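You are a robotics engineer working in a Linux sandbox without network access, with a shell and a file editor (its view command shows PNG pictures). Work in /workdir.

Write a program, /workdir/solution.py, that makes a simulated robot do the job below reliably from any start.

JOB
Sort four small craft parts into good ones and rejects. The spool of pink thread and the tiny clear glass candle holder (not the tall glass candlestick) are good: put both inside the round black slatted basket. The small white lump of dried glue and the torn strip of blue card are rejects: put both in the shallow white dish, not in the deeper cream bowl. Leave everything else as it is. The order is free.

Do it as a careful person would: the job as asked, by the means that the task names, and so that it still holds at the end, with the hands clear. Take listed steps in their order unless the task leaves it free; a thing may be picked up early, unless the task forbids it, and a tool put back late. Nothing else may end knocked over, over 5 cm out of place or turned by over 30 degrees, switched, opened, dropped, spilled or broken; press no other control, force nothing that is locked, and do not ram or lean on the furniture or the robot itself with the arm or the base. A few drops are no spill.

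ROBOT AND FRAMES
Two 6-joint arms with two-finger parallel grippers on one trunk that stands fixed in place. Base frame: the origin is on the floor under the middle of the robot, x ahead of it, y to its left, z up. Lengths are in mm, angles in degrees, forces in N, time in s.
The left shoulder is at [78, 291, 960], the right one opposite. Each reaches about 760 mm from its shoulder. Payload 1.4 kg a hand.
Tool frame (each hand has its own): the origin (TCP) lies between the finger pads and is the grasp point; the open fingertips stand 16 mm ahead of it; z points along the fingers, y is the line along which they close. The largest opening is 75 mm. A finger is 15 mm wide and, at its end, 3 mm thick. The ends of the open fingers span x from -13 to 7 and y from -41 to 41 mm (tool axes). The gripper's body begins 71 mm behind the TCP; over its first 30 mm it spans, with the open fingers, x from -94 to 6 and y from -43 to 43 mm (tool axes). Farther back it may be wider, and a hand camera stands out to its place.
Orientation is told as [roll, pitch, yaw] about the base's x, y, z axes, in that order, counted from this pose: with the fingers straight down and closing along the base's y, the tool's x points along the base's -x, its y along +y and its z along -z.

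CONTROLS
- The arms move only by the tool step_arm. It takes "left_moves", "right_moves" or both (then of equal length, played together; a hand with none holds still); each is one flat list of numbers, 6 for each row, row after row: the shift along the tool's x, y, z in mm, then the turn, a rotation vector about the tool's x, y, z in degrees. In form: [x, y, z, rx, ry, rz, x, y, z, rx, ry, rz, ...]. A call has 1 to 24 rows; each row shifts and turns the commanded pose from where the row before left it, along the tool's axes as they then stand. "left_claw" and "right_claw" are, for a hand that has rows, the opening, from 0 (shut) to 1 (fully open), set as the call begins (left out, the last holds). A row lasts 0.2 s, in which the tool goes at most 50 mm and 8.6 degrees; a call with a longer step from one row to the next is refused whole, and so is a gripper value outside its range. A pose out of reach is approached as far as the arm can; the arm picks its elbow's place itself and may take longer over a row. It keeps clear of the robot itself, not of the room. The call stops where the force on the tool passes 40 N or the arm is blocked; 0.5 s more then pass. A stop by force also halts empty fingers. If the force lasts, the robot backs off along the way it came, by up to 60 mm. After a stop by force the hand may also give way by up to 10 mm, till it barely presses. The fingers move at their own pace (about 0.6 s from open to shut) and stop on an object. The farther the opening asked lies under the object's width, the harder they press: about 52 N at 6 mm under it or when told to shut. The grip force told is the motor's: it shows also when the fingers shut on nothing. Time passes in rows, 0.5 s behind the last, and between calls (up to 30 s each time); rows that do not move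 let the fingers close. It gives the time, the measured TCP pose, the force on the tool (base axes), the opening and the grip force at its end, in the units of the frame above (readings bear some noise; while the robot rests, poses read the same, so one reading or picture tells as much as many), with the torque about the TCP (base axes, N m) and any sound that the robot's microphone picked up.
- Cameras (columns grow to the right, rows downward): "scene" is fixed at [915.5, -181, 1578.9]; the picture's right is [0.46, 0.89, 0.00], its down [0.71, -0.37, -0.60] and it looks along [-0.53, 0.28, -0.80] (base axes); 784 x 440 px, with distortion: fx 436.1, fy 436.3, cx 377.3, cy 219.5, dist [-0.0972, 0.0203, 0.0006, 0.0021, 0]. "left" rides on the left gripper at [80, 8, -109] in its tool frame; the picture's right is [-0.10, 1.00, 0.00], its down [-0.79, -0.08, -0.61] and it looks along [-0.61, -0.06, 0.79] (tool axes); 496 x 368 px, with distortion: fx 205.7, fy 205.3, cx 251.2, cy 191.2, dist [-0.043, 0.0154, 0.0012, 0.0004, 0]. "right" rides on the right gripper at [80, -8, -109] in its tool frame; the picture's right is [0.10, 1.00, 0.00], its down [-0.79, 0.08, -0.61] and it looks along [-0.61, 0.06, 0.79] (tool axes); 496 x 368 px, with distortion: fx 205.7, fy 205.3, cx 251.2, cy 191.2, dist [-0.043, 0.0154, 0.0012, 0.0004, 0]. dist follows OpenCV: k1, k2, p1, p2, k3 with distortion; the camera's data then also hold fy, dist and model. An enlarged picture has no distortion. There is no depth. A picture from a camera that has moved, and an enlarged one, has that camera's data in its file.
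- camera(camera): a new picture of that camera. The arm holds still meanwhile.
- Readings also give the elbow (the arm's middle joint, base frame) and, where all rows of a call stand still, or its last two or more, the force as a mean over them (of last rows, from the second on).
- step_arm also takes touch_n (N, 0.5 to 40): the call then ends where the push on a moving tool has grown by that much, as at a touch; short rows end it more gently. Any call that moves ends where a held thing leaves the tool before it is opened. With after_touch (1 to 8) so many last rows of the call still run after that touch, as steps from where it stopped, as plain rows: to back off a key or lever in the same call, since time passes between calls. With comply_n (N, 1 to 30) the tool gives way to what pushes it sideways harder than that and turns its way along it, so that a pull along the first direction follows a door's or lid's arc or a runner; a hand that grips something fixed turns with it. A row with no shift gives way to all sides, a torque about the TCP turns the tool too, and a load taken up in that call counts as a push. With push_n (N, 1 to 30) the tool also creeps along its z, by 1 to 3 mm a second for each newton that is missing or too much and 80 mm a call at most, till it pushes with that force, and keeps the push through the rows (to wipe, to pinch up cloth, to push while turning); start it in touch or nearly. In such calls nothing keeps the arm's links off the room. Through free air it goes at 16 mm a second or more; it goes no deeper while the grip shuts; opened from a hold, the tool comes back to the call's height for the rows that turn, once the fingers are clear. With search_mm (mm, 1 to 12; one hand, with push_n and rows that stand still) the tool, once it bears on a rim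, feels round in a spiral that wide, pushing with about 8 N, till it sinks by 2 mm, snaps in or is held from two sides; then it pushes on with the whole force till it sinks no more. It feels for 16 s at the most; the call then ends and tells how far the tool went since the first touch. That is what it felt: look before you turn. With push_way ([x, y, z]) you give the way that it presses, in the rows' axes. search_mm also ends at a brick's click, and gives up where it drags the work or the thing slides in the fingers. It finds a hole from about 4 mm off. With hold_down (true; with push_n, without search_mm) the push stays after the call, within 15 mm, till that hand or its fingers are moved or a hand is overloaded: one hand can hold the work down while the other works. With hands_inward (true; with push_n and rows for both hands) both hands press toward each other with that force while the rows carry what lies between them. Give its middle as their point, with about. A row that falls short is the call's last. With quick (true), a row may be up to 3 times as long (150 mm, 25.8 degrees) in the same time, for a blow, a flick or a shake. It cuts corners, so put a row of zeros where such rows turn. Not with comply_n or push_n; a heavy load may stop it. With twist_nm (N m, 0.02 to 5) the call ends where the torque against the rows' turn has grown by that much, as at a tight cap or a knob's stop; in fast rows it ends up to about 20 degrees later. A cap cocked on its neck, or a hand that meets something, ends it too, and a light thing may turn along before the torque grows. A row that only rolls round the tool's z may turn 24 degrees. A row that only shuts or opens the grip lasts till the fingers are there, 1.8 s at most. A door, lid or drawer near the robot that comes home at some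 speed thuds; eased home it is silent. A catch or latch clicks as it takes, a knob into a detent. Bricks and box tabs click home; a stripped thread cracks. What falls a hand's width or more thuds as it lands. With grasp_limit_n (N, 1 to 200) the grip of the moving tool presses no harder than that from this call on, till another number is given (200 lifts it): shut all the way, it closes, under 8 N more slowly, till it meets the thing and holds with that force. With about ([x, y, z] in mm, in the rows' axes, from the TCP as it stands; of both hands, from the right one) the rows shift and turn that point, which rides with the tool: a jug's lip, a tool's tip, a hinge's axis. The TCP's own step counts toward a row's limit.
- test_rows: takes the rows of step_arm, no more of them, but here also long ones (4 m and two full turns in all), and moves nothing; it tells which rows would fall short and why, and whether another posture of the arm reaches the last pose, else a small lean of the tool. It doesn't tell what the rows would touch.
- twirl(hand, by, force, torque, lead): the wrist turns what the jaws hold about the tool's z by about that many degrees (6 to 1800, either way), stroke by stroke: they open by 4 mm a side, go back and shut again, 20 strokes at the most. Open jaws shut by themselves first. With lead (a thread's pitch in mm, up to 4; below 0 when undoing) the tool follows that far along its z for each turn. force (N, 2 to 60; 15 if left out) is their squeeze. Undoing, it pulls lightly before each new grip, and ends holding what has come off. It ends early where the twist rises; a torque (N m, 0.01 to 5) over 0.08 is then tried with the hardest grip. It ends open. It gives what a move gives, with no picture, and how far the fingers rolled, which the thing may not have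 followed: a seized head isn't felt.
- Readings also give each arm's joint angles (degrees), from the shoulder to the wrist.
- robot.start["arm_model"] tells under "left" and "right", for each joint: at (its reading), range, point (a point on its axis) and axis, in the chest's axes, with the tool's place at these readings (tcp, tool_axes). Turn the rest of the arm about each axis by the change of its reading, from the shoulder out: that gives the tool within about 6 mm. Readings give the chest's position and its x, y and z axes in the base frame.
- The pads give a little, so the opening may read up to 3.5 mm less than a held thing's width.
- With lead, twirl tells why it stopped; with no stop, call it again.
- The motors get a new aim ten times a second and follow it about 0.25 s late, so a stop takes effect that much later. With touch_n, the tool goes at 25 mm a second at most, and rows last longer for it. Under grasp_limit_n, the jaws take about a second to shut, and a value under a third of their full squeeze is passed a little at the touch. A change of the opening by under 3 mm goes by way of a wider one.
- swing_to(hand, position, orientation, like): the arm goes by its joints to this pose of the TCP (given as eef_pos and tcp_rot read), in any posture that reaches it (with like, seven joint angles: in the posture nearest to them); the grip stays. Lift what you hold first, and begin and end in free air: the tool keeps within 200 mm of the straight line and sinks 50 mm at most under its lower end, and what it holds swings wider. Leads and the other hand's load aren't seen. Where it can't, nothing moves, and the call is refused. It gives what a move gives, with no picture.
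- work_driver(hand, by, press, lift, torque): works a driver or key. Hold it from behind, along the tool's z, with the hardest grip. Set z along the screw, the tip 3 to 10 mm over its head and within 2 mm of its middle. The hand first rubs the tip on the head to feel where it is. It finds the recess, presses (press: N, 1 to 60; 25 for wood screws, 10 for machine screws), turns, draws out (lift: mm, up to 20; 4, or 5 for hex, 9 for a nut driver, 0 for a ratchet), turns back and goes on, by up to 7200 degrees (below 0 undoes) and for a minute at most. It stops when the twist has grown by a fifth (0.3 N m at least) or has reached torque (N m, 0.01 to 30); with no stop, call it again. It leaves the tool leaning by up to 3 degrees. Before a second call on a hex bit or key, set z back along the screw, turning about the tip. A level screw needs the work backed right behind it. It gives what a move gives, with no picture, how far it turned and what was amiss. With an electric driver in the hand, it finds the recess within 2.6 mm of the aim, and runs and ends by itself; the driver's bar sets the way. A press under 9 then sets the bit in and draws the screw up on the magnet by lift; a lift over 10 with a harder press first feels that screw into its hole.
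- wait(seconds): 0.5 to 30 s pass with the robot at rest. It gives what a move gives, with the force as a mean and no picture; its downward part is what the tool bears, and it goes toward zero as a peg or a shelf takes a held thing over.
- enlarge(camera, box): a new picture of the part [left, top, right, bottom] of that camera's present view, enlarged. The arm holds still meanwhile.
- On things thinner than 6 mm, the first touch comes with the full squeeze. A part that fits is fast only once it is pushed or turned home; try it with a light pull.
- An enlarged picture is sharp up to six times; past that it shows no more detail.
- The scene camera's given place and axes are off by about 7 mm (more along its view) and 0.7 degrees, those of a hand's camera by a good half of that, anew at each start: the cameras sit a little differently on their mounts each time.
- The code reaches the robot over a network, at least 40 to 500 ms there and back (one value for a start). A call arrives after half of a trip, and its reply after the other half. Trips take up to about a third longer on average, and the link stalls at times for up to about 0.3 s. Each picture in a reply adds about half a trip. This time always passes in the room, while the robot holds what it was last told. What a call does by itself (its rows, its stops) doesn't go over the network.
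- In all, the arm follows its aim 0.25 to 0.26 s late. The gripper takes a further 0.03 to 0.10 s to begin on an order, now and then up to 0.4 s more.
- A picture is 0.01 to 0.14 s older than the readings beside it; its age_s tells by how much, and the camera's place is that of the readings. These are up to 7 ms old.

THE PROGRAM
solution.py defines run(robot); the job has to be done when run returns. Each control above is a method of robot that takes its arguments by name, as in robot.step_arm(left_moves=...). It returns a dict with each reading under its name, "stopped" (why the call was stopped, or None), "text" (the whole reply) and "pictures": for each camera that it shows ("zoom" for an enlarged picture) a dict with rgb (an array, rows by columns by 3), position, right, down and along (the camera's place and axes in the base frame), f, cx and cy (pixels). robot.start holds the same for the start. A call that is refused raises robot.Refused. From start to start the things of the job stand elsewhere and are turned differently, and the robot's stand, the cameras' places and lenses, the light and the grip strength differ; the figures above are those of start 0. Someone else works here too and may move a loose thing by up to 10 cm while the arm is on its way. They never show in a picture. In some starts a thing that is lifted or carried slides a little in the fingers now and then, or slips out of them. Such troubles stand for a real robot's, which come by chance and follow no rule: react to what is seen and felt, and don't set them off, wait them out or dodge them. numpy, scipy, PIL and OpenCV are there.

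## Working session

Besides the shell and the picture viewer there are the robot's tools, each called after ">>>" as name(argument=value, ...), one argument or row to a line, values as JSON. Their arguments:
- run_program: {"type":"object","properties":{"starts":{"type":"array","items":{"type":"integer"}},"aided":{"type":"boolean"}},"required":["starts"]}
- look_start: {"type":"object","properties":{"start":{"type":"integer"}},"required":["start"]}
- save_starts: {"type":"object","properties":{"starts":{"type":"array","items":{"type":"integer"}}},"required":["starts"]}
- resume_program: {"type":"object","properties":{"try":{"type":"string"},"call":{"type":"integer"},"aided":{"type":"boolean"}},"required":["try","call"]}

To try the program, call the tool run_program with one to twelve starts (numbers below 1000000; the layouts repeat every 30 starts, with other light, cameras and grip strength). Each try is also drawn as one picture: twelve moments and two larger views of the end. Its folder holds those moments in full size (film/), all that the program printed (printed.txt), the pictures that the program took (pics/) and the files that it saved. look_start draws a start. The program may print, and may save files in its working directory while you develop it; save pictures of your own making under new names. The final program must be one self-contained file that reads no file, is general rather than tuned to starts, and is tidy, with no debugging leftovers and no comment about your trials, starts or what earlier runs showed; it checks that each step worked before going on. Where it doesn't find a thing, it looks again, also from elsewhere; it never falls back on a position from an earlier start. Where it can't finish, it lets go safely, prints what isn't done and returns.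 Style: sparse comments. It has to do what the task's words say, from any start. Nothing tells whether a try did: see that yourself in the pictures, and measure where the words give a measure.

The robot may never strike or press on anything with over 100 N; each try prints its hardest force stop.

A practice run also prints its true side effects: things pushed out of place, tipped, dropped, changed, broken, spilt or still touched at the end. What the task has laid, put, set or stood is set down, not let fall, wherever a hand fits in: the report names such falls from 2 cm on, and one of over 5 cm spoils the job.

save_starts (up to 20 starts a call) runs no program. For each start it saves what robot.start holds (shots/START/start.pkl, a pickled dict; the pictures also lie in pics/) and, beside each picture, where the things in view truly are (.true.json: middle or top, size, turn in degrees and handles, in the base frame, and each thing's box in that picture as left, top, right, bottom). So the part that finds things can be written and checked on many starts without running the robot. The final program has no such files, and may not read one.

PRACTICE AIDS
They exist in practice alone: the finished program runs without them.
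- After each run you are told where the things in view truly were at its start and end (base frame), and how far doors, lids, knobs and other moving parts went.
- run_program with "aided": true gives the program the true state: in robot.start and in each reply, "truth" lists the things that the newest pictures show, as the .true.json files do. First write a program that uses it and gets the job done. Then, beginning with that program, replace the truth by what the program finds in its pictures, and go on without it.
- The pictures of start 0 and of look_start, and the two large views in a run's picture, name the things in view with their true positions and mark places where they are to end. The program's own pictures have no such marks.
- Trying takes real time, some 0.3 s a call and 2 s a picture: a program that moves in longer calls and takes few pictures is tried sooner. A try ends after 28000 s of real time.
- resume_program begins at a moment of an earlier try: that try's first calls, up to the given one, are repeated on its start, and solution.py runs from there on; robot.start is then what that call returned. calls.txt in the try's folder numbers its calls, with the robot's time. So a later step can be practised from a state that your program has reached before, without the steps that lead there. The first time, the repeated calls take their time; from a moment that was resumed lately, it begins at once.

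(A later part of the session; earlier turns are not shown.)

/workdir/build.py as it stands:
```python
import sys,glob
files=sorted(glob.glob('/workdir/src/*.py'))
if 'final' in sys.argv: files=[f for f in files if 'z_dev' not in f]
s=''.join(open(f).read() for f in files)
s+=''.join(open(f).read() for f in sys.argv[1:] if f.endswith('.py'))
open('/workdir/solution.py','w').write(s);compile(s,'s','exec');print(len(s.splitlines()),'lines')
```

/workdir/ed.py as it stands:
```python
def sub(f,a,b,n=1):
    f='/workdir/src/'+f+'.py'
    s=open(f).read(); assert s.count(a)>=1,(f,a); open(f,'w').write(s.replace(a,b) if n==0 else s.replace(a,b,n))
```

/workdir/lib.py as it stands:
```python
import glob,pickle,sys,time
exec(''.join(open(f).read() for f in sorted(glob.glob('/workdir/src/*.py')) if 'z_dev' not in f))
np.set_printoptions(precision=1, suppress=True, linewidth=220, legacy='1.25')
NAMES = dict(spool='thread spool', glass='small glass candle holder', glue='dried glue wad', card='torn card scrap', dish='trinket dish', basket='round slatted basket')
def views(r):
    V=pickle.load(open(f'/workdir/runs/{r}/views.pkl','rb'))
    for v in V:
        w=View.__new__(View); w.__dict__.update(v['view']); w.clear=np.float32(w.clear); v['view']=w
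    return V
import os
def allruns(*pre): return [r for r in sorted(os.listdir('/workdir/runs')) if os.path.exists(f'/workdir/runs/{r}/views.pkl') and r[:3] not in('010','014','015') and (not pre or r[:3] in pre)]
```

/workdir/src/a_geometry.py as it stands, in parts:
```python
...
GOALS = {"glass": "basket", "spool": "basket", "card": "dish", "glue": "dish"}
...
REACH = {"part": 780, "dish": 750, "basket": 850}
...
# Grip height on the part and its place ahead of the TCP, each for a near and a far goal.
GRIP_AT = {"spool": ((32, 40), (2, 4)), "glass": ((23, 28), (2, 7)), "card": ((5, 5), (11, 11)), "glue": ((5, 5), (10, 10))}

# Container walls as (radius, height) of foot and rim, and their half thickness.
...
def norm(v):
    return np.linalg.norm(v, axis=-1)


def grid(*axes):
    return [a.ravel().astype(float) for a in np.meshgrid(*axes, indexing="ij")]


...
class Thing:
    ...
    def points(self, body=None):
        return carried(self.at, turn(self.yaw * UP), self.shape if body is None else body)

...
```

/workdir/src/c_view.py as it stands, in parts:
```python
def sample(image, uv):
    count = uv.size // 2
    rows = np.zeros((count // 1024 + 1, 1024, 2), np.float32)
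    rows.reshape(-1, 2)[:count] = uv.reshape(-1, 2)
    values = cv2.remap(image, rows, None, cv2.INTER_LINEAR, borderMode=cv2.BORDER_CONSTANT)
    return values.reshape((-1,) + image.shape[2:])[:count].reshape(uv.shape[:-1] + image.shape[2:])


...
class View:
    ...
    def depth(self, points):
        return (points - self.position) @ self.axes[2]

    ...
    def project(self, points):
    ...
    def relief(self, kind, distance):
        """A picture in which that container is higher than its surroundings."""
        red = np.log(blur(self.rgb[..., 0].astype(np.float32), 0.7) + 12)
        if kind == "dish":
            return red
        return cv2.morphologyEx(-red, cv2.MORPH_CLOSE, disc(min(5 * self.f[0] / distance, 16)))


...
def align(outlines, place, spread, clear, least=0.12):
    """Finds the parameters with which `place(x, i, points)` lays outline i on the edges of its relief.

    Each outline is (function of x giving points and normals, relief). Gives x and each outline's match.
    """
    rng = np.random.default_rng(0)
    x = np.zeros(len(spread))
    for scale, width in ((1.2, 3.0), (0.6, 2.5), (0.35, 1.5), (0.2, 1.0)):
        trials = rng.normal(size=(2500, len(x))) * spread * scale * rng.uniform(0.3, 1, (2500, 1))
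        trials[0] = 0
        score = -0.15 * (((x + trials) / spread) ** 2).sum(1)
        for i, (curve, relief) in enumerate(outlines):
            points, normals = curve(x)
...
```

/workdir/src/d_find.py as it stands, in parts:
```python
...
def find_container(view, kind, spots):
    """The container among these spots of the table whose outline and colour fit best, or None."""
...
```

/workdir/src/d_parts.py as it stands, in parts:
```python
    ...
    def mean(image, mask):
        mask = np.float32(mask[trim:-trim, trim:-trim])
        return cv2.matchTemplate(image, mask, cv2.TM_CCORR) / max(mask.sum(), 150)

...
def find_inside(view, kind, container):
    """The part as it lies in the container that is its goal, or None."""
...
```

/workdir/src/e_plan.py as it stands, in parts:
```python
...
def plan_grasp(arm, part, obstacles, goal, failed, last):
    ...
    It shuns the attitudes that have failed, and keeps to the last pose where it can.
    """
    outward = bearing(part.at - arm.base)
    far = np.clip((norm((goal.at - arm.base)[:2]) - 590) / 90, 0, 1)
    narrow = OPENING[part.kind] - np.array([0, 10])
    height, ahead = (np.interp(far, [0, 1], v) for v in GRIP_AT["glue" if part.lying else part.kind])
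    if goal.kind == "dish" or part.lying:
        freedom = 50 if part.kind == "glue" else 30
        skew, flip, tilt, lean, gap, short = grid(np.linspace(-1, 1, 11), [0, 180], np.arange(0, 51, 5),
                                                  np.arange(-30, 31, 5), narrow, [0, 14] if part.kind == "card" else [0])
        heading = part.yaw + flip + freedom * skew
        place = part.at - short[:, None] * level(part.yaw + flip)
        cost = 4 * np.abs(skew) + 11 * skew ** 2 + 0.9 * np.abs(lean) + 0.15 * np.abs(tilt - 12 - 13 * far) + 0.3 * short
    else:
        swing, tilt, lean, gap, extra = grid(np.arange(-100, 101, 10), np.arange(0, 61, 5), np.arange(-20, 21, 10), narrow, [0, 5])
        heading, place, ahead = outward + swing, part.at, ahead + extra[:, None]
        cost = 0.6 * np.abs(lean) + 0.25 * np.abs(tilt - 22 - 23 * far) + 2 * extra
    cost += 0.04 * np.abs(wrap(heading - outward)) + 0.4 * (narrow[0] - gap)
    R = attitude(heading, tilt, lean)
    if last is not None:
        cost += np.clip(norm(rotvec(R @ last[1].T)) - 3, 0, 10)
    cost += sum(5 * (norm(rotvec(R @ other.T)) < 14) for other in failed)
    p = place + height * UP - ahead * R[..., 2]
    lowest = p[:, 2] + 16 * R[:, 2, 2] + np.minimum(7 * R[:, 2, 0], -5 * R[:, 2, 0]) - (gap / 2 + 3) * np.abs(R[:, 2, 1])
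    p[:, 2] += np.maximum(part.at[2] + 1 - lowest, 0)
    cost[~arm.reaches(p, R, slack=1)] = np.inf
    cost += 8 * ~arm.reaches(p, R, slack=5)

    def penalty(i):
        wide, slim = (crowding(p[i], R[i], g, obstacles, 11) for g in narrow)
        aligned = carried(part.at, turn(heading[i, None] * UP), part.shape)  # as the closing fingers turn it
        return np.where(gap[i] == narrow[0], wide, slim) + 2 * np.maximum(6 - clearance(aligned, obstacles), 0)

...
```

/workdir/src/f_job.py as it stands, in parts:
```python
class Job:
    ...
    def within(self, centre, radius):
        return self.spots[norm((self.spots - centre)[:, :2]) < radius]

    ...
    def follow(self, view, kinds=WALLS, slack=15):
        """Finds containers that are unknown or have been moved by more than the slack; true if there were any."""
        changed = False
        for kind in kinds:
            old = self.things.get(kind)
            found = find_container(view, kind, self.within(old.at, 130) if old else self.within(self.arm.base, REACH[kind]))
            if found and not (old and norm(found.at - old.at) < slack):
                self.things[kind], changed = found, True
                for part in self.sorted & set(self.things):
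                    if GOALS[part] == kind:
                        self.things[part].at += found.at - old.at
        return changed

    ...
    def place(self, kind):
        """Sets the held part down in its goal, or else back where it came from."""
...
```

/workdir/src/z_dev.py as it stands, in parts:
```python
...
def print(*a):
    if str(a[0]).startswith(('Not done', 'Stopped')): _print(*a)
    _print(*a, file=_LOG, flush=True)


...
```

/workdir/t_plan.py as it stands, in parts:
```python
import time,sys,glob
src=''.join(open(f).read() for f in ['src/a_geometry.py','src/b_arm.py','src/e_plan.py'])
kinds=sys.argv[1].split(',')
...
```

```bash
cd /workdir && python3 - <<'E'
from ed import sub
sub('a_geometry','''GRIP_AT = {"spool": ((32, 40), (2, 4)), "glass": ((23, 28), (2, 7)), "card": ((5, 5), (11, 11)), "glue": ((5, 5), (10, 10))}''',
'''GRIP_AT = {"spool": ((32, 40), (2, 4)), "glass": ((23, 28), (2, 7)),
           "card": ((5, 5), (11, 11)), "glue": ((5, 5), (10, 10))}''')
sub('e_plan','''        skew, flip, tilt, lean, gap, short = grid(np.linspace(-1, 1, 11), [0, 180], np.arange(0, 51, 5),
                                                  np.arange(-30, 31, 5), narrow, [0, 14] if part.kind == "card" else [0])
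''','''        off_middle = [0, 14] if part.kind == "card" else [0]
        skew, flip, tilt, lean, gap, short = grid(np.linspace(-1, 1, 11), [0, 180], np.arange(0, 51, 5),
                                                  np.arange(-30, 31, 5), gaps, off_middle)
''')
sub('e_plan','''        cost = 4 * np.abs(skew) + 11 * skew ** 2 + 0.9 * np.abs(lean) + 0.15 * np.abs(tilt - 12 - 13 * far) + 0.3 * short
''','''        cost = 4 * np.abs(skew) + 11 * skew ** 2 + 0.3 * short
        cost += 0.9 * np.abs(lean) + 0.15 * np.abs(tilt - 12 - 13 * far)
''')
sub('e_plan','''        swing, tilt, lean, gap, extra = grid(np.arange(-100, 101, 10), np.arange(0, 61, 5), np.arange(-20, 21, 10), narrow, [0, 5])
''','''        swing, tilt, lean, gap, extra = grid(np.arange(-100, 101, 10), np.arange(0, 61, 5), np.arange(-20, 21, 10),
                                             gaps, [0, 5])
''')
sub('e_plan','''    lowest = p[:, 2] + 16 * R[:, 2, 2] + np.minimum(7 * R[:, 2, 0], -5 * R[:, 2, 0]) - (gap / 2 + 3) * np.abs(R[:, 2, 1])
''','''    x_up, y_up, z_up = R[:, 2].T
    lowest = p[:, 2] + 16 * z_up + np.minimum(7 * x_up, -5 * x_up) - (gap / 2 + 3) * np.abs(y_up)
''')
s=open('src/e_plan.py').read().replace('narrow','gaps'); open('src/e_plan.py','w').write(s)
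sub('f_job','''            found = find_container(view, kind, self.within(old.at, 130) if old else self.within(self.arm.base, REACH[kind]))
''','''            spots = self.within(old.at, 130) if old else self.within(self.arm.base, REACH[kind])
            found = find_container(view, kind, spots)
''')
sub('c_view','''    """Finds the parameters with which `place(x, i, points)` lays outline i on the edges of its relief.

    Each outline is (function of x giving points and normals, relief). Gives x and each outline's match.
    """''','''    """The parameters x with which `place(x, i, points)` lays each outline i on edges, and how well each matches.

    An outline is a function of x that gives its points and normals, paired with the picture that shows its edges.
    """''')
E
python3 build.py final; awk 'length>120{print FILENAME": "FNR": "length}' src/[a-f]*.py; cat src/e_plan.py | sed -n 25,125p; sed -n '/def spot/,$p' src/f_job.py
```

```text
1220 lines
def plan_grasp(arm, part, obstacles, goal, failed, last):
    """Pose and opening with which to take the part, leaning as far as the reach to its goal calls for.

    It shuns the attitudes that have failed, and keeps to the last pose where it can.
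    """
    outward = bearing(part.at - arm.base)
    far = np.clip((norm((goal.at - arm.base)[:2]) - 590) / 90, 0, 1)
    gaps = OPENING[part.kind] - np.array([0, 10])
    height, ahead = (np.interp(far, [0, 1], v) for v in GRIP_AT["glue" if part.lying else part.kind])
    if goal.kind == "dish" or part.lying:
        freedom = 50 if part.kind == "glue" else 30
        off_middle = [0, 14] if part.kind == "card" else [0]
        skew, flip, tilt, lean, gap, short = grid(np.linspace(-1, 1, 11), [0, 180], np.arange(0, 51, 5),
                                                  np.arange(-30, 31, 5), gaps, off_middle)
        heading = part.yaw + flip + freedom * skew
        place = part.at - short[:, None] * level(part.yaw + flip)
        cost = 4 * np.abs(skew) + 11 * skew ** 2 + 0.3 * short
        cost += 0.9 * np.abs(lean) + 0.15 * np.abs(tilt - 12 - 13 * far)
    else:
        swing, tilt, lean, gap, extra = grid(np.arange(-100, 101, 10), np.arange(0, 61, 5), np.arange(-20, 21, 10),
                                             gaps, [0, 5])
        heading, place, ahead = outward + swing, part.at, ahead + extra[:, None]
        cost = 0.6 * np.abs(lean) + 0.25 * np.abs(tilt - 22 - 23 * far) + 2 * extra
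    cost += 0.04 * np.abs(wrap(heading - outward)) + 0.4 * (gaps[0] - gap)
    R = attitude(heading, tilt, lean)
    if last is not None:
        cost += np.clip(norm(rotvec(R @ last[1].T)) - 3, 0, 10)
    cost += sum(5 * (norm(rotvec(R @ other.T)) < 14) for other in failed)
    p = place + height * UP - ahead * R[..., 2]
    x_up, y_up, z_up = R[:, 2].T
    lowest = p[:, 2] + 16 * z_up + np.minimum(7 * x_up, -5 * x_up) - (gap / 2 + 3) * np.abs(y_up)
    p[:, 2] += np.maximum(part.at[2] + 1 - lowest, 0)
    cost[~arm.reaches(p, R, slack=1)] = np.inf
    cost += 8 * ~arm.reaches(p, R, slack=5)

    def penalty(i):
        wide, slim = (crowding(p[i], R[i], g, obstacles, 11) for g in gaps)
        aligned = carried(part.at, turn(heading[i, None] * UP), part.shape)  # as the closing fingers turn it
        return np.where(gap[i] == gaps[0], wide, slim) + 2 * np.maximum(6 - clearance(aligned, obstacles), 0)

    best = cheapest(cost, penalty)
    return None if best is None else (p[best], R[best], gap[best])


def plan_release(arm, held, upright, gap, goal, obstacles, blocked, earlier=None):
    """The pose that sets the held points down in the container as low and as upright as the reach allows.

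    It shuns the blocked spots. Also gives the search's parameters; handed in as `earlier`, they are only refined.
    """
    outward = bearing(goal.at - arm.base)
    facing = bearing(upright[:, 1]) - 90
    rng = np.random.default_rng(0)
    middle, scales = ([-10, 0, 0, 5, 10], (1.0, 0.4, 0.15)) if earlier is None else (earlier, (0.12,))
    sorted_parts = [thing for thing in obstacles if thing is not goal and goal.holds(thing)]
    others = [thing for thing in obstacles if thing not in sorted_parts]
    fingers = np.vstack([finger_points(gap, -1), finger_points(gap, 1)])
    aside = 0 if sorted_parts else 12
    off_wall, apart = (9, 14) if goal.kind == "basket" else (6, 6)
    resting = goal.surface(goal.at) + (held @ upright[2]).mean() - (held @ upright[2]).min()
    plan = None
    for scale in scales:
        x = middle + scale * rng.normal(size=(6000, 5)) * [22, 22, 45, 14, 16]
        x[0], x[:, 4] = middle, np.maximum(x[:, 4], 0)
        out, left, swing, tilt, lift = x.T
        R = turn(tilt[:, None] * level(outward - 90)) @ turn((outward + swing - facing)[:, None] * UP) @ upright
        spot = goal.at + out[:, None] * level(outward) + left[:, None] * level(outward + 90)
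        p = spot - (R @ held.mean(0))
        points = carried(p, R, held)
        rise = (goal.surface(points) - points[..., 2]).max(1) + lift
        p, points = p + rise[:, None] * UP, points + rise[:, None, None] * UP
        fall = points[..., 2].mean(1) - resting
        sideways = np.abs(((spot - goal.at) * R[..., 1]).sum(1))
        cost = fall + 2 * np.maximum(fall - 35, 0) + 0.25 * np.abs(tilt) + 0.04 * np.abs(swing)
        cost += 0.8 * np.maximum(aside - sideways, 0) + 0.05 * np.hypot(out, left)
        cost += 0.4 * np.maximum(2 * aside - np.hypot(out, left), 0) * (goal.kind == "basket")
        cost += sum(0.7 * np.maximum(25 - norm((spot - other)[:, :2]), 0) for other in blocked)
        rim = WALLS[goal.kind][1][0] - norm((points - goal.at)[..., :2]).max(1)
        cost += 0.2 * np.maximum(14 - rim, 0) ** 2
        cost[~arm.reaches(p, R, slack=2) | (rim < 7)] = np.inf

        def penalty(i):
            inside = np.concatenate([points[i], carried(p[i], R[i], fingers)], axis=1)
            beside = np.clip(1 - clearance(inside, sorted_parts) / apart, 0, 2)
            return crowding(p[i], R[i], gap, others, off_wall) + 1.3 * apart * beside ** 2

        best = cheapest(cost, penalty)
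        if best is not None:
            middle, plan = x[best], (p[best], R[best], x[best])
    return plan


def route(arm, goal, body, obstacles, pace):
    """A path to the pose that keeps the given points of the hand over everything on the way."""
    path = [arm.commanded()] + arm.arc(arm.commanded(), goal, pace)
    points = carried(np.array([p for p, _ in path]), np.array([R for _, R in path]), body)
    lifts = np.maximum(TABLE + 60 - points[..., 2].min(1), 0)
    for _ in range(15):
        lifts += 8 * (clearance(points + lifts[:, None, None] * UP, obstacles) < 28)
    steps = np.arange(len(path))
    lifts = (lifts - 0.5 * pace * np.maximum(np.abs(steps[:, None] - steps) - 1, 0)).max(1)
    return [arm.above(p, R, lift) for (p, R), lift in zip(path, lifts)] + [goal]
    def spot(self, kind):
        """Places the part anew by the hand camera; false if it is nowhere near."""
        view, _ = self.look()
        old = self.things.pop(kind)
        close = self.enlarge("right", view, old.points(revolve([(55, 0), (45, 40)])))
        part = match_part(self.masked(close, kind), old, kind in self.handled)
        if part.score > SHADED_SCORE[kind] and norm(part.at - old.at) < 25:
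            self.note([part])
        else:
            self.mistaken.append(old)
        if part.score < LEAST_SCORE[kind] or kind not in self.things:
            self.note(self.sight(view, kind, self.within(old.at, 140)))
        if kind in self.things:
            part, dish = self.things[kind], self.things["dish"]
            part.at[2] = dish.surface(part.at) if dish.holds(part) else TABLE
        return kind in self.things

    def approach(self, kind):
        """Comes down over the part in two steps, looking for it at each; gives the pose to grip it in, or None."""
        arm, last, low = self.arm, None, False
        for _ in range(8):
            part = self.things[kind]
            plan = plan_grasp(arm, part, self.obstacles(part), self.things[GOALS[kind]], self.failed[kind], last)
            if plan is None:
                return None
            p, R, gap = plan
            if last is None or not alike(last, (p, R)):
                self.travel(*arm.above(p, R, HIGH_LOOK))
                low = False
            elif low:
                return p, R
            else:
                arm.grip(gap)
                arm.steer(*arm.above(p, R, LOW_LOOK))
                low = True
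            last = p, R
            if not self.spot(kind):
                return None

    def holding(self):
        return self.held is not None and WIDTH[self.held][0] < self.arm.gap < WIDTH[self.held][1]

    def let_go(self, gap, height):
        """Opens the fingers and draws them off upward."""
        arm = self.arm
        self.held = self.load = None
        arm.grip(gap, 3)
        arm.move(*arm.above(*arm.pose(), height), pace=10)
        arm.grip(FULL_GAP, 3)

    def straddle(self, kind, p, R):
        """Sets the fingertips on the table around a low part, moved along the line of sight if its height was off."""
        arm = self.arm
        line = self.things[kind].at - (p + LOW_LOOK * UP + R @ CAMERA)
        slide = line * np.clip(arm.land(), -7, 7) / line[2]
        if norm(slide[:2]) > 3.5:
            self.things[kind].at += slide
            arm.move(*arm.above(*arm.pose(), 15), pace=8)
            arm.descend(p + slide, R, (8, 1))
            arm.land()
        if arm.squeeze(WIDTH[kind][1] + 2, WIDTH[kind][1] + 3.5, SQUEEZE[kind]):
            arm.land()

    def close(self, kind):
        """Shuts the fingers. The folded card slides out of a grip on its slopes, so that one is taken again lower."""
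        arm = self.arm
        arm.squeeze(0, WIDTH[kind][1], SQUEEZE[kind])
        for _ in range(2):
            if kind == "card" and 2 < arm.gap < CARD_FOOT:
                arm.grip(WIDTH[kind][1] + 2, 4)
                arm.land()
                arm.grip(0, 7)
        self.held = kind

    def pick(self, kind):
        arm = self.arm
        pose = self.approach(kind)
        if pose and arm.descend(*pose, (18, 1)):
            self.handled.add(kind)
            if kind in LOW_PARTS:
                self.straddle(kind, *pose)
            self.close(kind)
            if self.holding():
                p, R = self.source = arm.pose()
                self.load = (self.things.pop(kind).points() - p) @ R
                arm.move(*arm.above(p - R[:, 2] * [30, 30, 0], R, 50), pace=4)
                arm.rest()
                if self.holding():
                    self.released.pop(kind, None)
                    return True
        self.failed[kind].append(arm.pose()[1])
        self.let_go(OPENING[kind], 60)
        return False

    def lower(self, p, R, lift, slack):
        """Lowers the load to the pose; false if something is in the way or a container has been moved."""
        to_rim, inside = (lift - 15, lift - 35), [height for height in (48, 25, 12, 0) if height < lift - 40]
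        return all(self.arm.descend(p + 1.5 * UP, R, heights, slack) and not self.follow(self.scene())
                   for heights in (to_rim, inside))

    def hover(self, kind, gap, blocked):
        """Carries the load over its goal and looks at that; gives the pose to let go in and the height over it."""
        arm, goal = self.arm, self.things[GOALS[kind]]

        def plan(earlier=None):
            return plan_release(arm, self.load, self.source[1], gap, goal, self.obstacles(), blocked, earlier)

        first = plan()
        if first is None:
            return None
        p, R, parameters = first
        lift = max(TABLE + WALLS[goal.kind][1][1] + 40 - carried(p, R, self.load)[:, 2].min(), 50)
        if self.travel(*arm.above(p, R, lift)):
            if goal.kind not in self.look()[1]:
                self.follow(self.scene())
            if self.things[goal.kind] is goal and (final := plan(parameters)):
                return *final[:2], lift

    def place(self, kind):
        """Sets the held part down in its goal, or else back where it came from."""
        arm = self.arm
        gap, blocked = arm.gap + 10, []
        for slack in (9, 13, 16, 19, 19, 19):
            goal, pose = self.things[GOALS[kind]], self.hover(kind, gap, blocked)
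            arm.rest()
            if pose and self.holding():
                if self.lower(*pose, slack):
                    if self.holding():
                        p, R = arm.pose()
                        self.released[kind] = Thing(kind, carried(p, R, self.load).mean(0), bearing(R[:, 1]) - 90)
                    return self.let_go(gap, pose[2] + 15)
                if self.things[goal.kind] is goal:
                    blocked.append(carried(*pose[:2], self.load).mean(0))
                arm.move(*arm.above(*arm.pose(), 40), pace=10)
            if not self.holding():
                break
        self.put_back()

    def put_back(self):
        if self.load is not None and self.holding():
            self.travel(*self.arm.above(*self.source, 60))
            self.arm.descend(*self.source, (35, 18, 1))
        self.let_go(self.arm.gap + 12, 60)

    def withdraw(self):
        if norm((self.arm.pose()[0] - self.arm.base)[:2]) > 250:
            self.travel(*self.arm.tucked())
        self.arm.park()

    def inspect(self, kinds):
        """Those of the parts that are seen in their goals once the arm is out of the way."""
        self.withdraw()
        whole, seen = self.scene(), set()
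        self.follow(whole, slack=0)
        for name in sorted({GOALS[kind] for kind in kinds}):
            goal = self.things[name]
            view = self.enlarge("scene", whole, goal.points())
            for kind in kinds:
                if GOALS[kind] == name and (part := find_inside(view, kind, goal)):
                    self.things[kind] = part
                    seen.add(kind)
        return seen

    def sort(self, kind):
        """Brings one part to its goal. One that was let go in there and shows nowhere else counts as hidden in it."""
        for _ in range(3):
            if not self.search(kind):
                if kind in self.released:
                    self.things[kind] = self.released[kind]
                return kind in self.released
            if self.pick(kind):
                self.place(kind)
            self.things.pop(kind, None)
            if self.inspect([kind]):
                return True
        return False

    def review(self):
        """Takes back as sorted whatever has got out of its goal again."""
        doubtful = self.sorted - self.inspect(self.sorted)
        if doubtful:
            self.things = {kind: thing for kind, thing in self.things.items() if kind not in doubtful}
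            self.survey(doubtful)
            self.sorted -= doubtful & set(self.things)

    def work(self):
        self.survey(GOALS)
        Arm(self.robot, "left").park()
        if not all(self.search(kind) for kind in WALLS):
            return
        middle = np.mean([self.things[kind].at for kind in WALLS], axis=0)
        self.look_over(middle - 60 * level(bearing(middle - self.arm.base)))
        for _ in range(3):
            for kind in GOALS:
                if kind not in self.sorted and self.sort(kind):
                    self.sorted.add(kind)
            self.review()
            if len(self.sorted) == len(GOALS):
                break


def run(robot):
    job = Job(robot)
    try:
        job.work()
    except robot.Refused as refusal:
        print(f"Stopped by a refused call: {refusal}")
        job.put_back()
    job.withdraw()
    for kind, goal in GOALS.items():
        if kind not in job.sorted:
            print(f"Not done: the {kind} is not in the {goal}.")
```

```bash
cd /workdir && cat > t2.py <<'E'
from lib import *
T=[]
for r in allruns('022','023','024','027','028'):
    seen=set()
    for v in views(r):
        if v['tag']!='inside': continue
        w=v['view']
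        for k in GOALS:
            t=v['truth'].get(NAMES[k]); 
            if k not in v['sorted'] and k!=v['kind'] or not t or k in seen: continue
            if GOALS[k]!=GOALS[v['args'][0]]: continue
            c=v['things'][GOALS[k]]; C=Thing(GOALS[k],c[0])
            if norm((np.array(t['centre'])+v['offset']-C.at)[:2])>50: continue
            if find_inside(w,k,C) is None:
                seen.add(k); im=cv2.resize(np.uint8(255*(w.rgb[...,::-1]/255)**.7),(490,275))
                u=w.project(np.array(t['centre'])+v['offset'])*490/784; cv2.circle(im,(int(u[0]),int(u[1])),34,(0,255,0),1)
                cv2.putText(im,'%s %d %s'%(r,v['call'],k),(5,18),0,0.55,(0,255,255),1); T.append(im)
print(len(T))
while len(T)%3: T.append(0*T[0])
cv2.imwrite('o.png',np.vstack([np.hstack(T[i:i+3]) for i in range(0,len(T),3)]))
E
python3 t2.py
```

```text
9
```

View /workdir/o.png

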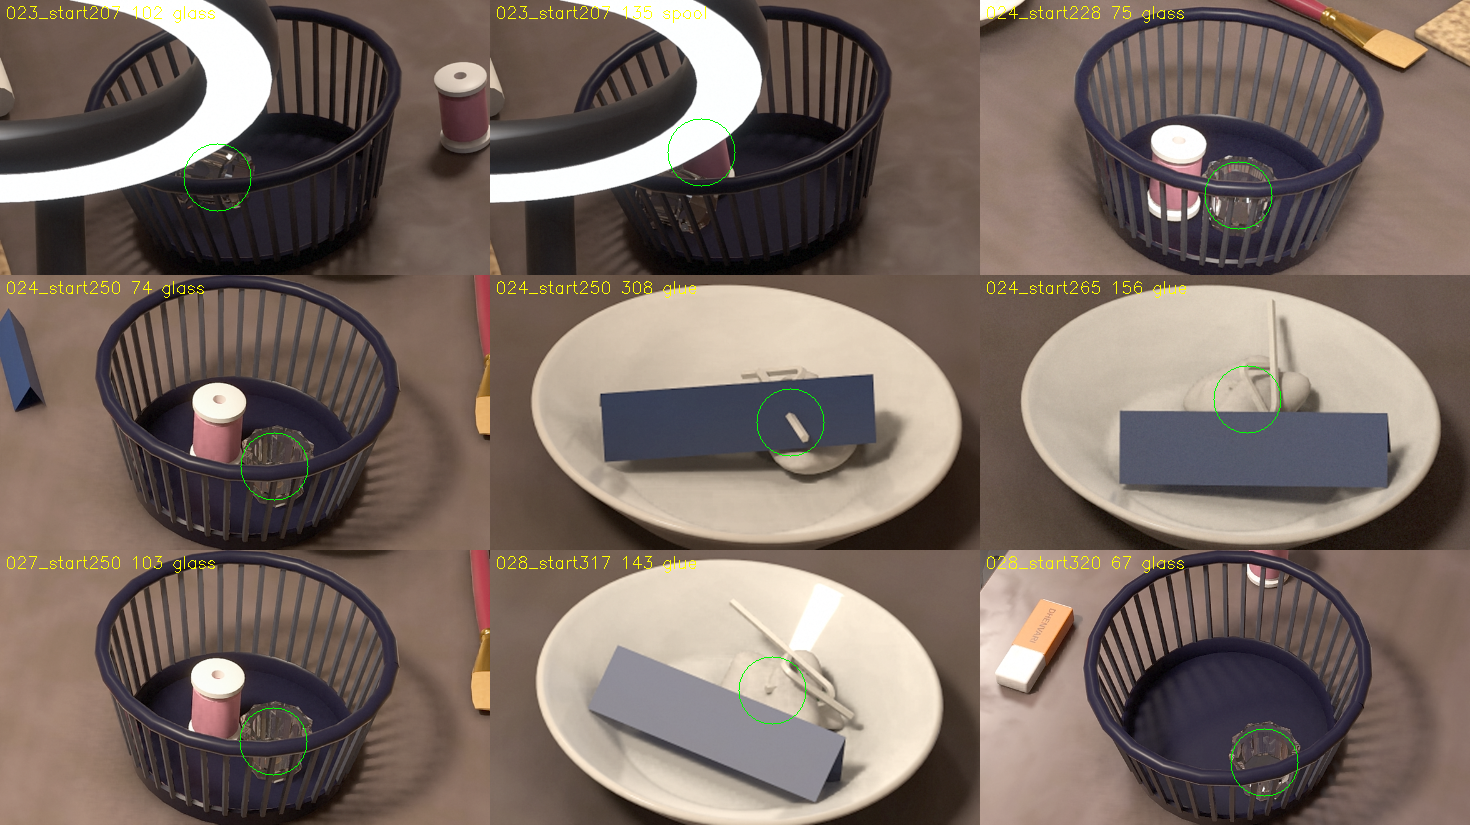

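```bash
cd /workdir && cat > t2.py <<'E'
from lib import *
from multiprocessing import Pool
cv2.setNumThreads(1)
def one(r):
    out=[]
    for v in views(r):
        if v['tag']!='hand' or v['held'] or v['gap']<74: continue
        w=v['view']
        for k in GOALS:
            t=v['truth'].get(NAMES[k])
            if GOALS[k] not in v['things'] or not t: continue
            C=Thing(GOALS[k],v['things'][GOALS[k]][0]); d=C.at-w.position
            if np.degrees(np.arctan2(-d[2],norm(d[:2])))<42 or w.depth(C.at)<100: continue
            if (sample(w.clear,w.project(C.points()))>.99).mean()<.9: continue
            c=np.array(t['centre'])+v['offset']; isin=norm((c-C.at)[:2])<50
            p=find_inside(w,k,C)
            out.append((k,bool(isin),p is not None,r,v['call'],norm((p.at-c)[:2]) if p and isin else 0))
    return out
R=sum(Pool(2).map(one,allruns('022','023','024','027','028')),[])
for k in GOALS:
    for isin in (True,False):
        x=[a for a in R if a[0]==k and a[1]==isin]; print(k,'in' if isin else 'out',len(x),'seen',sum(a[2] for a in x),'err',max([a[5] for a in x],default=0).__round__(),[(a[3],a[4]) for a in x if a[2]!=isin][:6])
E
python3 t2.py
```

```text
glass in 5 seen 0 err 0 [('023_start207', 149), ('023_start207', 248), ('024_start265', 172), ('028_start317', 155), ('028_start320', 81)]
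glass out 0 seen 0 err 0 []
spool in 4 seen 3 err 2 [('024_start265', 172)]
spool out 1 seen 0 err 0 []
card in 16 seen 16 err 12 []
card out 15 seen 0 err 0 []
glue in 5 seen 5 err 7 []
glue out 26 seen 0 err 0 []
```

```bash
cd /workdir && ls && wc -l src/*.py solution.py && cat build.py && cat src/f_job.py
```

```text
__pycache__
a1.py
brief.py
build.py
c_glass_down.png
c_glass_hover.png
c_glass_zoom.png
c_glue_down.png
c_glue_hover.png
c_glue_zoom.png
calib.py
common.py
crops.py
dev.py
downpics.py
e.py
ed.py
endpics.py
exp_card.py
exp_wad.py
fing.py
fitwad.py
lay.py
lay2.py
lib.py
mont.py
o.png
o1.png
o2.png
o_glass.png
o_glue.png
pics
prof.py
r_glue.py
reg.pkl
runs
shots
show.py
solution.py
solution_024.bak
src
start0
summ.py
t.py
t2.py
t_bare.py
t_cont.py
t_find.py
t_fit.py
t_flip.py
t_in.py
t_part.py
t_plan.py
t_reg.py
t_reg0.py
t_shape.py
v
v1.py
v2.py
v3.py
v4.py
v5.py
v6.py
v7.py
v8.py
w_card.png
w_glass.png
w_glue.png
w_spool.png
   166 src/a_geometry.py
   168 src/b_arm.py
   232 src/c_view.py
    39 src/d_find.py
   151 src/d_parts.py
   125 src/e_plan.py
   339 src/f_job.py
   135 src/z_dev.py
  1220 solution.py
  2575 total
import sys,glob
files=sorted(glob.glob('/workdir/src/*.py'))
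if 'final' in sys.argv: files=[f for f in files if 'z_dev' not in f]
s=''.join(open(f).read() for f in files)
s+=''.join(open(f).read() for f in sys.argv[1:] if f.endswith('.py'))
open('/workdir/solution.py','w').write(s);compile(s,'s','exec');print(len(s.splitlines()),'lines')


class Job:
    def __init__(self, robot):
        self.robot, self.arm = robot, Arm(robot, "right")
        self.things, self.released, self.handled, self.sorted = {}, {}, set(), set()
        self.mounts, self.registered, self.mistaken = [], False, []
        self.failed = {kind: [] for kind in GOALS}
        self.held = self.load = self.source = None
        out, left = grid(np.arange(0, 900, 4), np.arange(-150, 900, 4))
        spots = np.column_stack([out, left, 0 * out])
        spots = spots[(norm(spots) > 250) & (np.abs(bearing(spots) - 35) < 45)]
        self.spots = spots + [*self.arm.base[:2], TABLE]

    def within(self, centre, radius):
        return self.spots[norm((self.spots - centre)[:, :2]) < radius]

    def obstacles(self, but=None):
        return [thing for thing in self.things.values() if thing is not but]

    def covering(self, p, R):
        """The convex bodies of the hand and its load at that pose."""
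        gap = self.arm.gap
        bodies = [finger_points(gap, -1), finger_points(gap, 1), body_points(gap)]
        return [carried(p, R, body) for body in bodies + ([] if self.load is None else [self.load])]

    def scene(self):
        view = View(self.robot.camera(camera="scene")["pictures"]["scene"])
        return view.without([carried(*self.arm.pose(), hand_points(self.arm.gap))], 5)

    def enlarge(self, camera, view, points):
        uv = view.project(points)
        half = min(np.max(np.ptp(uv, axis=0) / view.size), 1) * view.size / 2
        middle = np.clip((uv.min(0) + uv.max(0)) / 2, half, view.size - half)
        box = [int(v) for v in (*(middle - half), *(middle + half))]
        return view.enlarged(self.robot.enlarge(camera=camera, box=box)["pictures"]["zoom"])

    def look(self):
        """A picture of the hand camera, placed on the map by the containers; this also places the arm."""
        arm = self.arm
        p, R = arm.reading()
        view = View(self.robot.camera(camera="right")["pictures"]["right"])
        if arm.gap > FULL_GAP - 1:
            mount, match = fit_mount(view, p, R)
            if match > 0.7:
                self.mounts.append(mount)
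        if self.mounts:
            view.position += R @ np.median(self.mounts, axis=0)
        view = view.without(self.covering(p, R), 3).moved(p, arm.twist, arm.shift)
        containers = [self.things[kind] for kind in WALLS if kind in self.things]
        turning, shifting, sliding = (1.5, [3.5] * 3, 1.5) if self.registered else (3, [14, 14, 6], 4)
        pivot = arm.pose()[0]
        twist, shift, slides, match = fit_containers(view, pivot, containers, [turning] * 3 + shifting + [sliding] * 4)
        matched = [container.kind for container, share in zip(containers, match) if share > 0.75]
        if matched:
            arm.twist, arm.shift = rotvec(turn(twist) @ turn(arm.twist)), arm.shift + shift
            view = view.moved(pivot, twist, shift)
            for container, slide in zip(containers, slides):
                container.at += slide
            self.registered |= len(matched) == len(WALLS)
        self.follow(view, [kind for kind in WALLS if kind not in matched])
        return view, matched

    def follow(self, view, kinds=WALLS, slack=15):
        """Finds containers that are unknown or have been moved by more than the slack; true if there were any."""
        changed = False
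        for kind in kinds:
            old = self.things.get(kind)
            spots = self.within(old.at, 130) if old else self.within(self.arm.base, REACH[kind])
            found = find_container(view, kind, spots)
            if found and not (old and norm(found.at - old.at) < slack):
                self.things[kind], changed = found, True
                for part in self.sorted & set(self.things):
                    if GOALS[part] == kind:
                        self.things[part].at += found.at - old.at
        return changed

    def masked(self, view, kind):
        """The view without what could be taken for that part."""
        hidden = {"basket", GOALS[kind]} | self.sorted
        return view.without([thing.points() for name, thing in self.things.items() if name in hidden], 3)

    def sight(self, view, kind, spots):
        found = find_parts(self.masked(view, kind), kind, spots, kind in self.handled)
        return [part for part in found if part.score > LEAST_SCORE[kind]]

    def note(self, parts):
        for part in parts:
            if part.kind not in self.things or part.score > self.things[part.kind].score:
                self.things[part.kind] = part

    def survey(self, kinds):
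        """Looks for the parts all over the table, in enlarged pictures of the scene camera."""
        whole = self.scene()
        self.follow(whole)
        area = [*self.arm.base[:2], TABLE] + np.vstack([r * level(np.arange(5, 70, 5)) for r in (330, 720)])
        low, high = (np.clip(f(whole.project(area), axis=0), 0, whole.size) for f in (np.min, np.max))
        tile = whole.size / 3.2
        counts = np.ceil((high - low - 25) / (tile - 25)).astype(int)
        for corner in zip(*grid(*(np.linspace(a, max(b, 0), n) for a, b, n in zip(low, high - tile, counts)))):
            box = [int(v) for v in (*corner, *np.minimum(corner + tile, whole.size))]
            view = whole.enlarged(self.robot.enlarge(camera="scene", box=box)["pictures"]["zoom"])
            for kind in kinds:
                self.note(part for part in self.sight(view, kind, self.within(self.arm.base, REACH["part"]))
                          if not any(wrong.kind == kind and norm(wrong.at - part.at) < 20 for wrong in self.mistaken))

    def travel(self, p, R):
        body = hand_points(self.arm.gap) if self.load is None else np.vstack([hand_points(self.arm.gap), self.load])
        pace = 35 if self.load is None else 20
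        return self.arm.play(route(self.arm, (p, R), body, self.obstacles(), pace))

    def look_over(self, target):
        heading = bearing(target - self.arm.base)
        self.travel(*self.arm.above(target - 100 * level(heading), attitude(heading, 20), 170))
        view, _ = self.look()
        for kind in set(GOALS) - set(self.things) - self.sorted:
            self.note(self.sight(view, kind, self.within(self.arm.base, REACH["part"])))

    def search(self, kind):
        """Looks for a thing from the scene camera and then from all over the table."""
        if kind not in self.things:
            self.survey([kind] if kind in GOALS else [])
        for radius, heading in ((560, 55), (560, 35), (560, 15), (700, 12), (690, 30)):
            if kind not in self.things:
                self.look_over([*self.arm.base[:2], TABLE] + radius * level(heading))
        return kind in self.things

    def spot(self, kind):
        """Places the part anew by the hand camera; false if it is nowhere near."""
        view, _ = self.look()
        old = self.things.pop(kind)
        close = self.enlarge("right", view, old.points(revolve([(55, 0), (45, 40)])))
        part = match_part(self.masked(close, kind), old, kind in self.handled)
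        if part.score > SHADED_SCORE[kind] and norm(part.at - old.at) < 25:
            self.note([part])
        else:
            self.mistaken.append(old)
        if part.score < LEAST_SCORE[kind] or kind not in self.things:
            self.note(self.sight(view, kind, self.within(old.at, 140)))
        if kind in self.things:
            part, dish = self.things[kind], self.things["dish"]
            part.at[2] = dish.surface(part.at) if dish.holds(part) else TABLE
        return kind in self.things

    def approach(self, kind):
        """Comes down over the part in two steps, looking for it at each; gives the pose to grip it in, or None."""
        arm, last, low = self.arm, None, False
        for _ in range(8):
            part = self.things[kind]
            plan = plan_grasp(arm, part, self.obstacles(part), self.things[GOALS[kind]], self.failed[kind], last)
            if plan is None:
                return None
            p, R, gap = plan
            if last is None or not alike(last, (p, R)):
                self.travel(*arm.above(p, R, HIGH_LOOK))
                low = False
            elif low:
                return p, R
            else:
                arm.grip(gap)
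                arm.steer(*arm.above(p, R, LOW_LOOK))
                low = True
            last = p, R
            if not self.spot(kind):
                return None

    def holding(self):
        return self.held is not None and WIDTH[self.held][0] < self.arm.gap < WIDTH[self.held][1]

    def let_go(self, gap, height):
        """Opens the fingers and draws them off upward."""
        arm = self.arm
        self.held = self.load = None
        arm.grip(gap, 3)
        arm.move(*arm.above(*arm.pose(), height), pace=10)
        arm.grip(FULL_GAP, 3)

    def straddle(self, kind, p, R):
        """Sets the fingertips on the table around a low part, moved along the line of sight if its height was off."""
        arm = self.arm
        line = self.things[kind].at - (p + LOW_LOOK * UP + R @ CAMERA)
        slide = line * np.clip(arm.land(), -7, 7) / line[2]
        if norm(slide[:2]) > 3.5:
            self.things[kind].at += slide
            arm.move(*arm.above(*arm.pose(), 15), pace=8)
            arm.descend(p + slide, R, (8, 1))
            arm.land()
        if arm.squeeze(WIDTH[kind][1] + 2, WIDTH[kind][1] + 3.5, SQUEEZE[kind]):
            arm.land()

    def close(self, kind):
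        """Shuts the fingers. The folded card slides out of a grip on its slopes, so that one is taken again lower."""
        arm = self.arm
        arm.squeeze(0, WIDTH[kind][1], SQUEEZE[kind])
        for _ in range(2):
            if kind == "card" and 2 < arm.gap < CARD_FOOT:
                arm.grip(WIDTH[kind][1] + 2, 4)
                arm.land()
                arm.grip(0, 7)
        self.held = kind

    def pick(self, kind):
        arm = self.arm
        pose = self.approach(kind)
        if pose and arm.descend(*pose, (18, 1)):
            self.handled.add(kind)
            if kind in LOW_PARTS:
                self.straddle(kind, *pose)
            self.close(kind)
            if self.holding():
                p, R = self.source = arm.pose()
                self.load = (self.things.pop(kind).points() - p) @ R
                arm.move(*arm.above(p - R[:, 2] * [30, 30, 0], R, 50), pace=4)
                arm.rest()
                if self.holding():
                    self.released.pop(kind, None)
                    return True
        self.failed[kind].append(arm.pose()[1])
        self.let_go(OPENING[kind], 60)
        return False

    def lower(self, p, R, lift, slack):
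        """Lowers the load to the pose; false if something is in the way or a container has been moved."""
        to_rim, inside = (lift - 15, lift - 35), [height for height in (48, 25, 12, 0) if height < lift - 40]
        return all(self.arm.descend(p + 1.5 * UP, R, heights, slack) and not self.follow(self.scene())
                   for heights in (to_rim, inside))

    def hover(self, kind, gap, blocked):
        """Carries the load over its goal and looks at that; gives the pose to let go in and the height over it."""
        arm, goal = self.arm, self.things[GOALS[kind]]

        def plan(earlier=None):
            return plan_release(arm, self.load, self.source[1], gap, goal, self.obstacles(), blocked, earlier)

        first = plan()
        if first is None:
            return None
        p, R, parameters = first
        lift = max(TABLE + WALLS[goal.kind][1][1] + 40 - carried(p, R, self.load)[:, 2].min(), 50)
        if self.travel(*arm.above(p, R, lift)):
            if goal.kind not in self.look()[1]:
                self.follow(self.scene())
            if self.things[goal.kind] is goal and (final := plan(parameters)):
                return *final[:2], lift

    def place(self, kind):
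        """Sets the held part down in its goal, or else back where it came from."""
        arm = self.arm
        gap, blocked = arm.gap + 10, []
        for slack in (9, 13, 16, 19, 19, 19):
            goal, pose = self.things[GOALS[kind]], self.hover(kind, gap, blocked)
            arm.rest()
            if pose and self.holding():
                if self.lower(*pose, slack):
                    if self.holding():
                        p, R = arm.pose()
                        self.released[kind] = Thing(kind, carried(p, R, self.load).mean(0), bearing(R[:, 1]) - 90)
                    return self.let_go(gap, pose[2] + 15)
                if self.things[goal.kind] is goal:
                    blocked.append(carried(*pose[:2], self.load).mean(0))
                arm.move(*arm.above(*arm.pose(), 40), pace=10)
            if not self.holding():
                break
        self.put_back()

    def put_back(self):
        if self.load is not None and self.holding():
            self.travel(*self.arm.above(*self.source, 60))
            self.arm.descend(*self.source, (35, 18, 1))
        self.let_go(self.arm.gap + 12, 60)

    def withdraw(self):
        if norm((self.arm.pose()[0] - self.arm.base)[:2]) > 250:
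            self.travel(*self.arm.tucked())
        self.arm.park()

    def inspect(self, kinds):
        """Those of the parts that are seen in their goals once the arm is out of the way."""
        self.withdraw()
        whole, seen = self.scene(), set()
        self.follow(whole, slack=0)
        for name in sorted({GOALS[kind] for kind in kinds}):
            goal = self.things[name]
            view = self.enlarge("scene", whole, goal.points())
            for kind in kinds:
                if GOALS[kind] == name and (part := find_inside(view, kind, goal)):
                    self.things[kind] = part
                    seen.add(kind)
        return seen

    def sort(self, kind):
        """Brings one part to its goal. One that was let go in there and shows nowhere else counts as hidden in it."""
        for _ in range(3):
            if not self.search(kind):
                if kind in self.released:
                    self.things[kind] = self.released[kind]
                return kind in self.released
            if self.pick(kind):
                self.place(kind)
            self.things.pop(kind, None)
            if self.inspect([kind]):
                return True
        return False

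    def review(self):
        """Takes back as sorted whatever has got out of its goal again."""
        doubtful = self.sorted - self.inspect(self.sorted)
        if doubtful:
            self.things = {kind: thing for kind, thing in self.things.items() if kind not in doubtful}
            self.survey(doubtful)
            self.sorted -= doubtful & set(self.things)

    def work(self):
        self.survey(GOALS)
        Arm(self.robot, "left").park()
        if not all(self.search(kind) for kind in WALLS):
            return
        middle = np.mean([self.things[kind].at for kind in WALLS], axis=0)
        self.look_over(middle - 60 * level(bearing(middle - self.arm.base)))
        for _ in range(3):
            for kind in GOALS:
                if kind not in self.sorted and self.sort(kind):
                    self.sorted.add(kind)
            self.review()
            if len(self.sorted) == len(GOALS):
                break


def run(robot):
    job = Job(robot)
    try:
        job.work()
    except robot.Refused as refusal:
        print(f"Stopped by a refused call: {refusal}")
        job.put_back()
    job.withdraw()
    for kind, goal in GOALS.items():
        if kind not in job.sorted:
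            print(f"Not done: the {kind} is not in the {goal}.")
```

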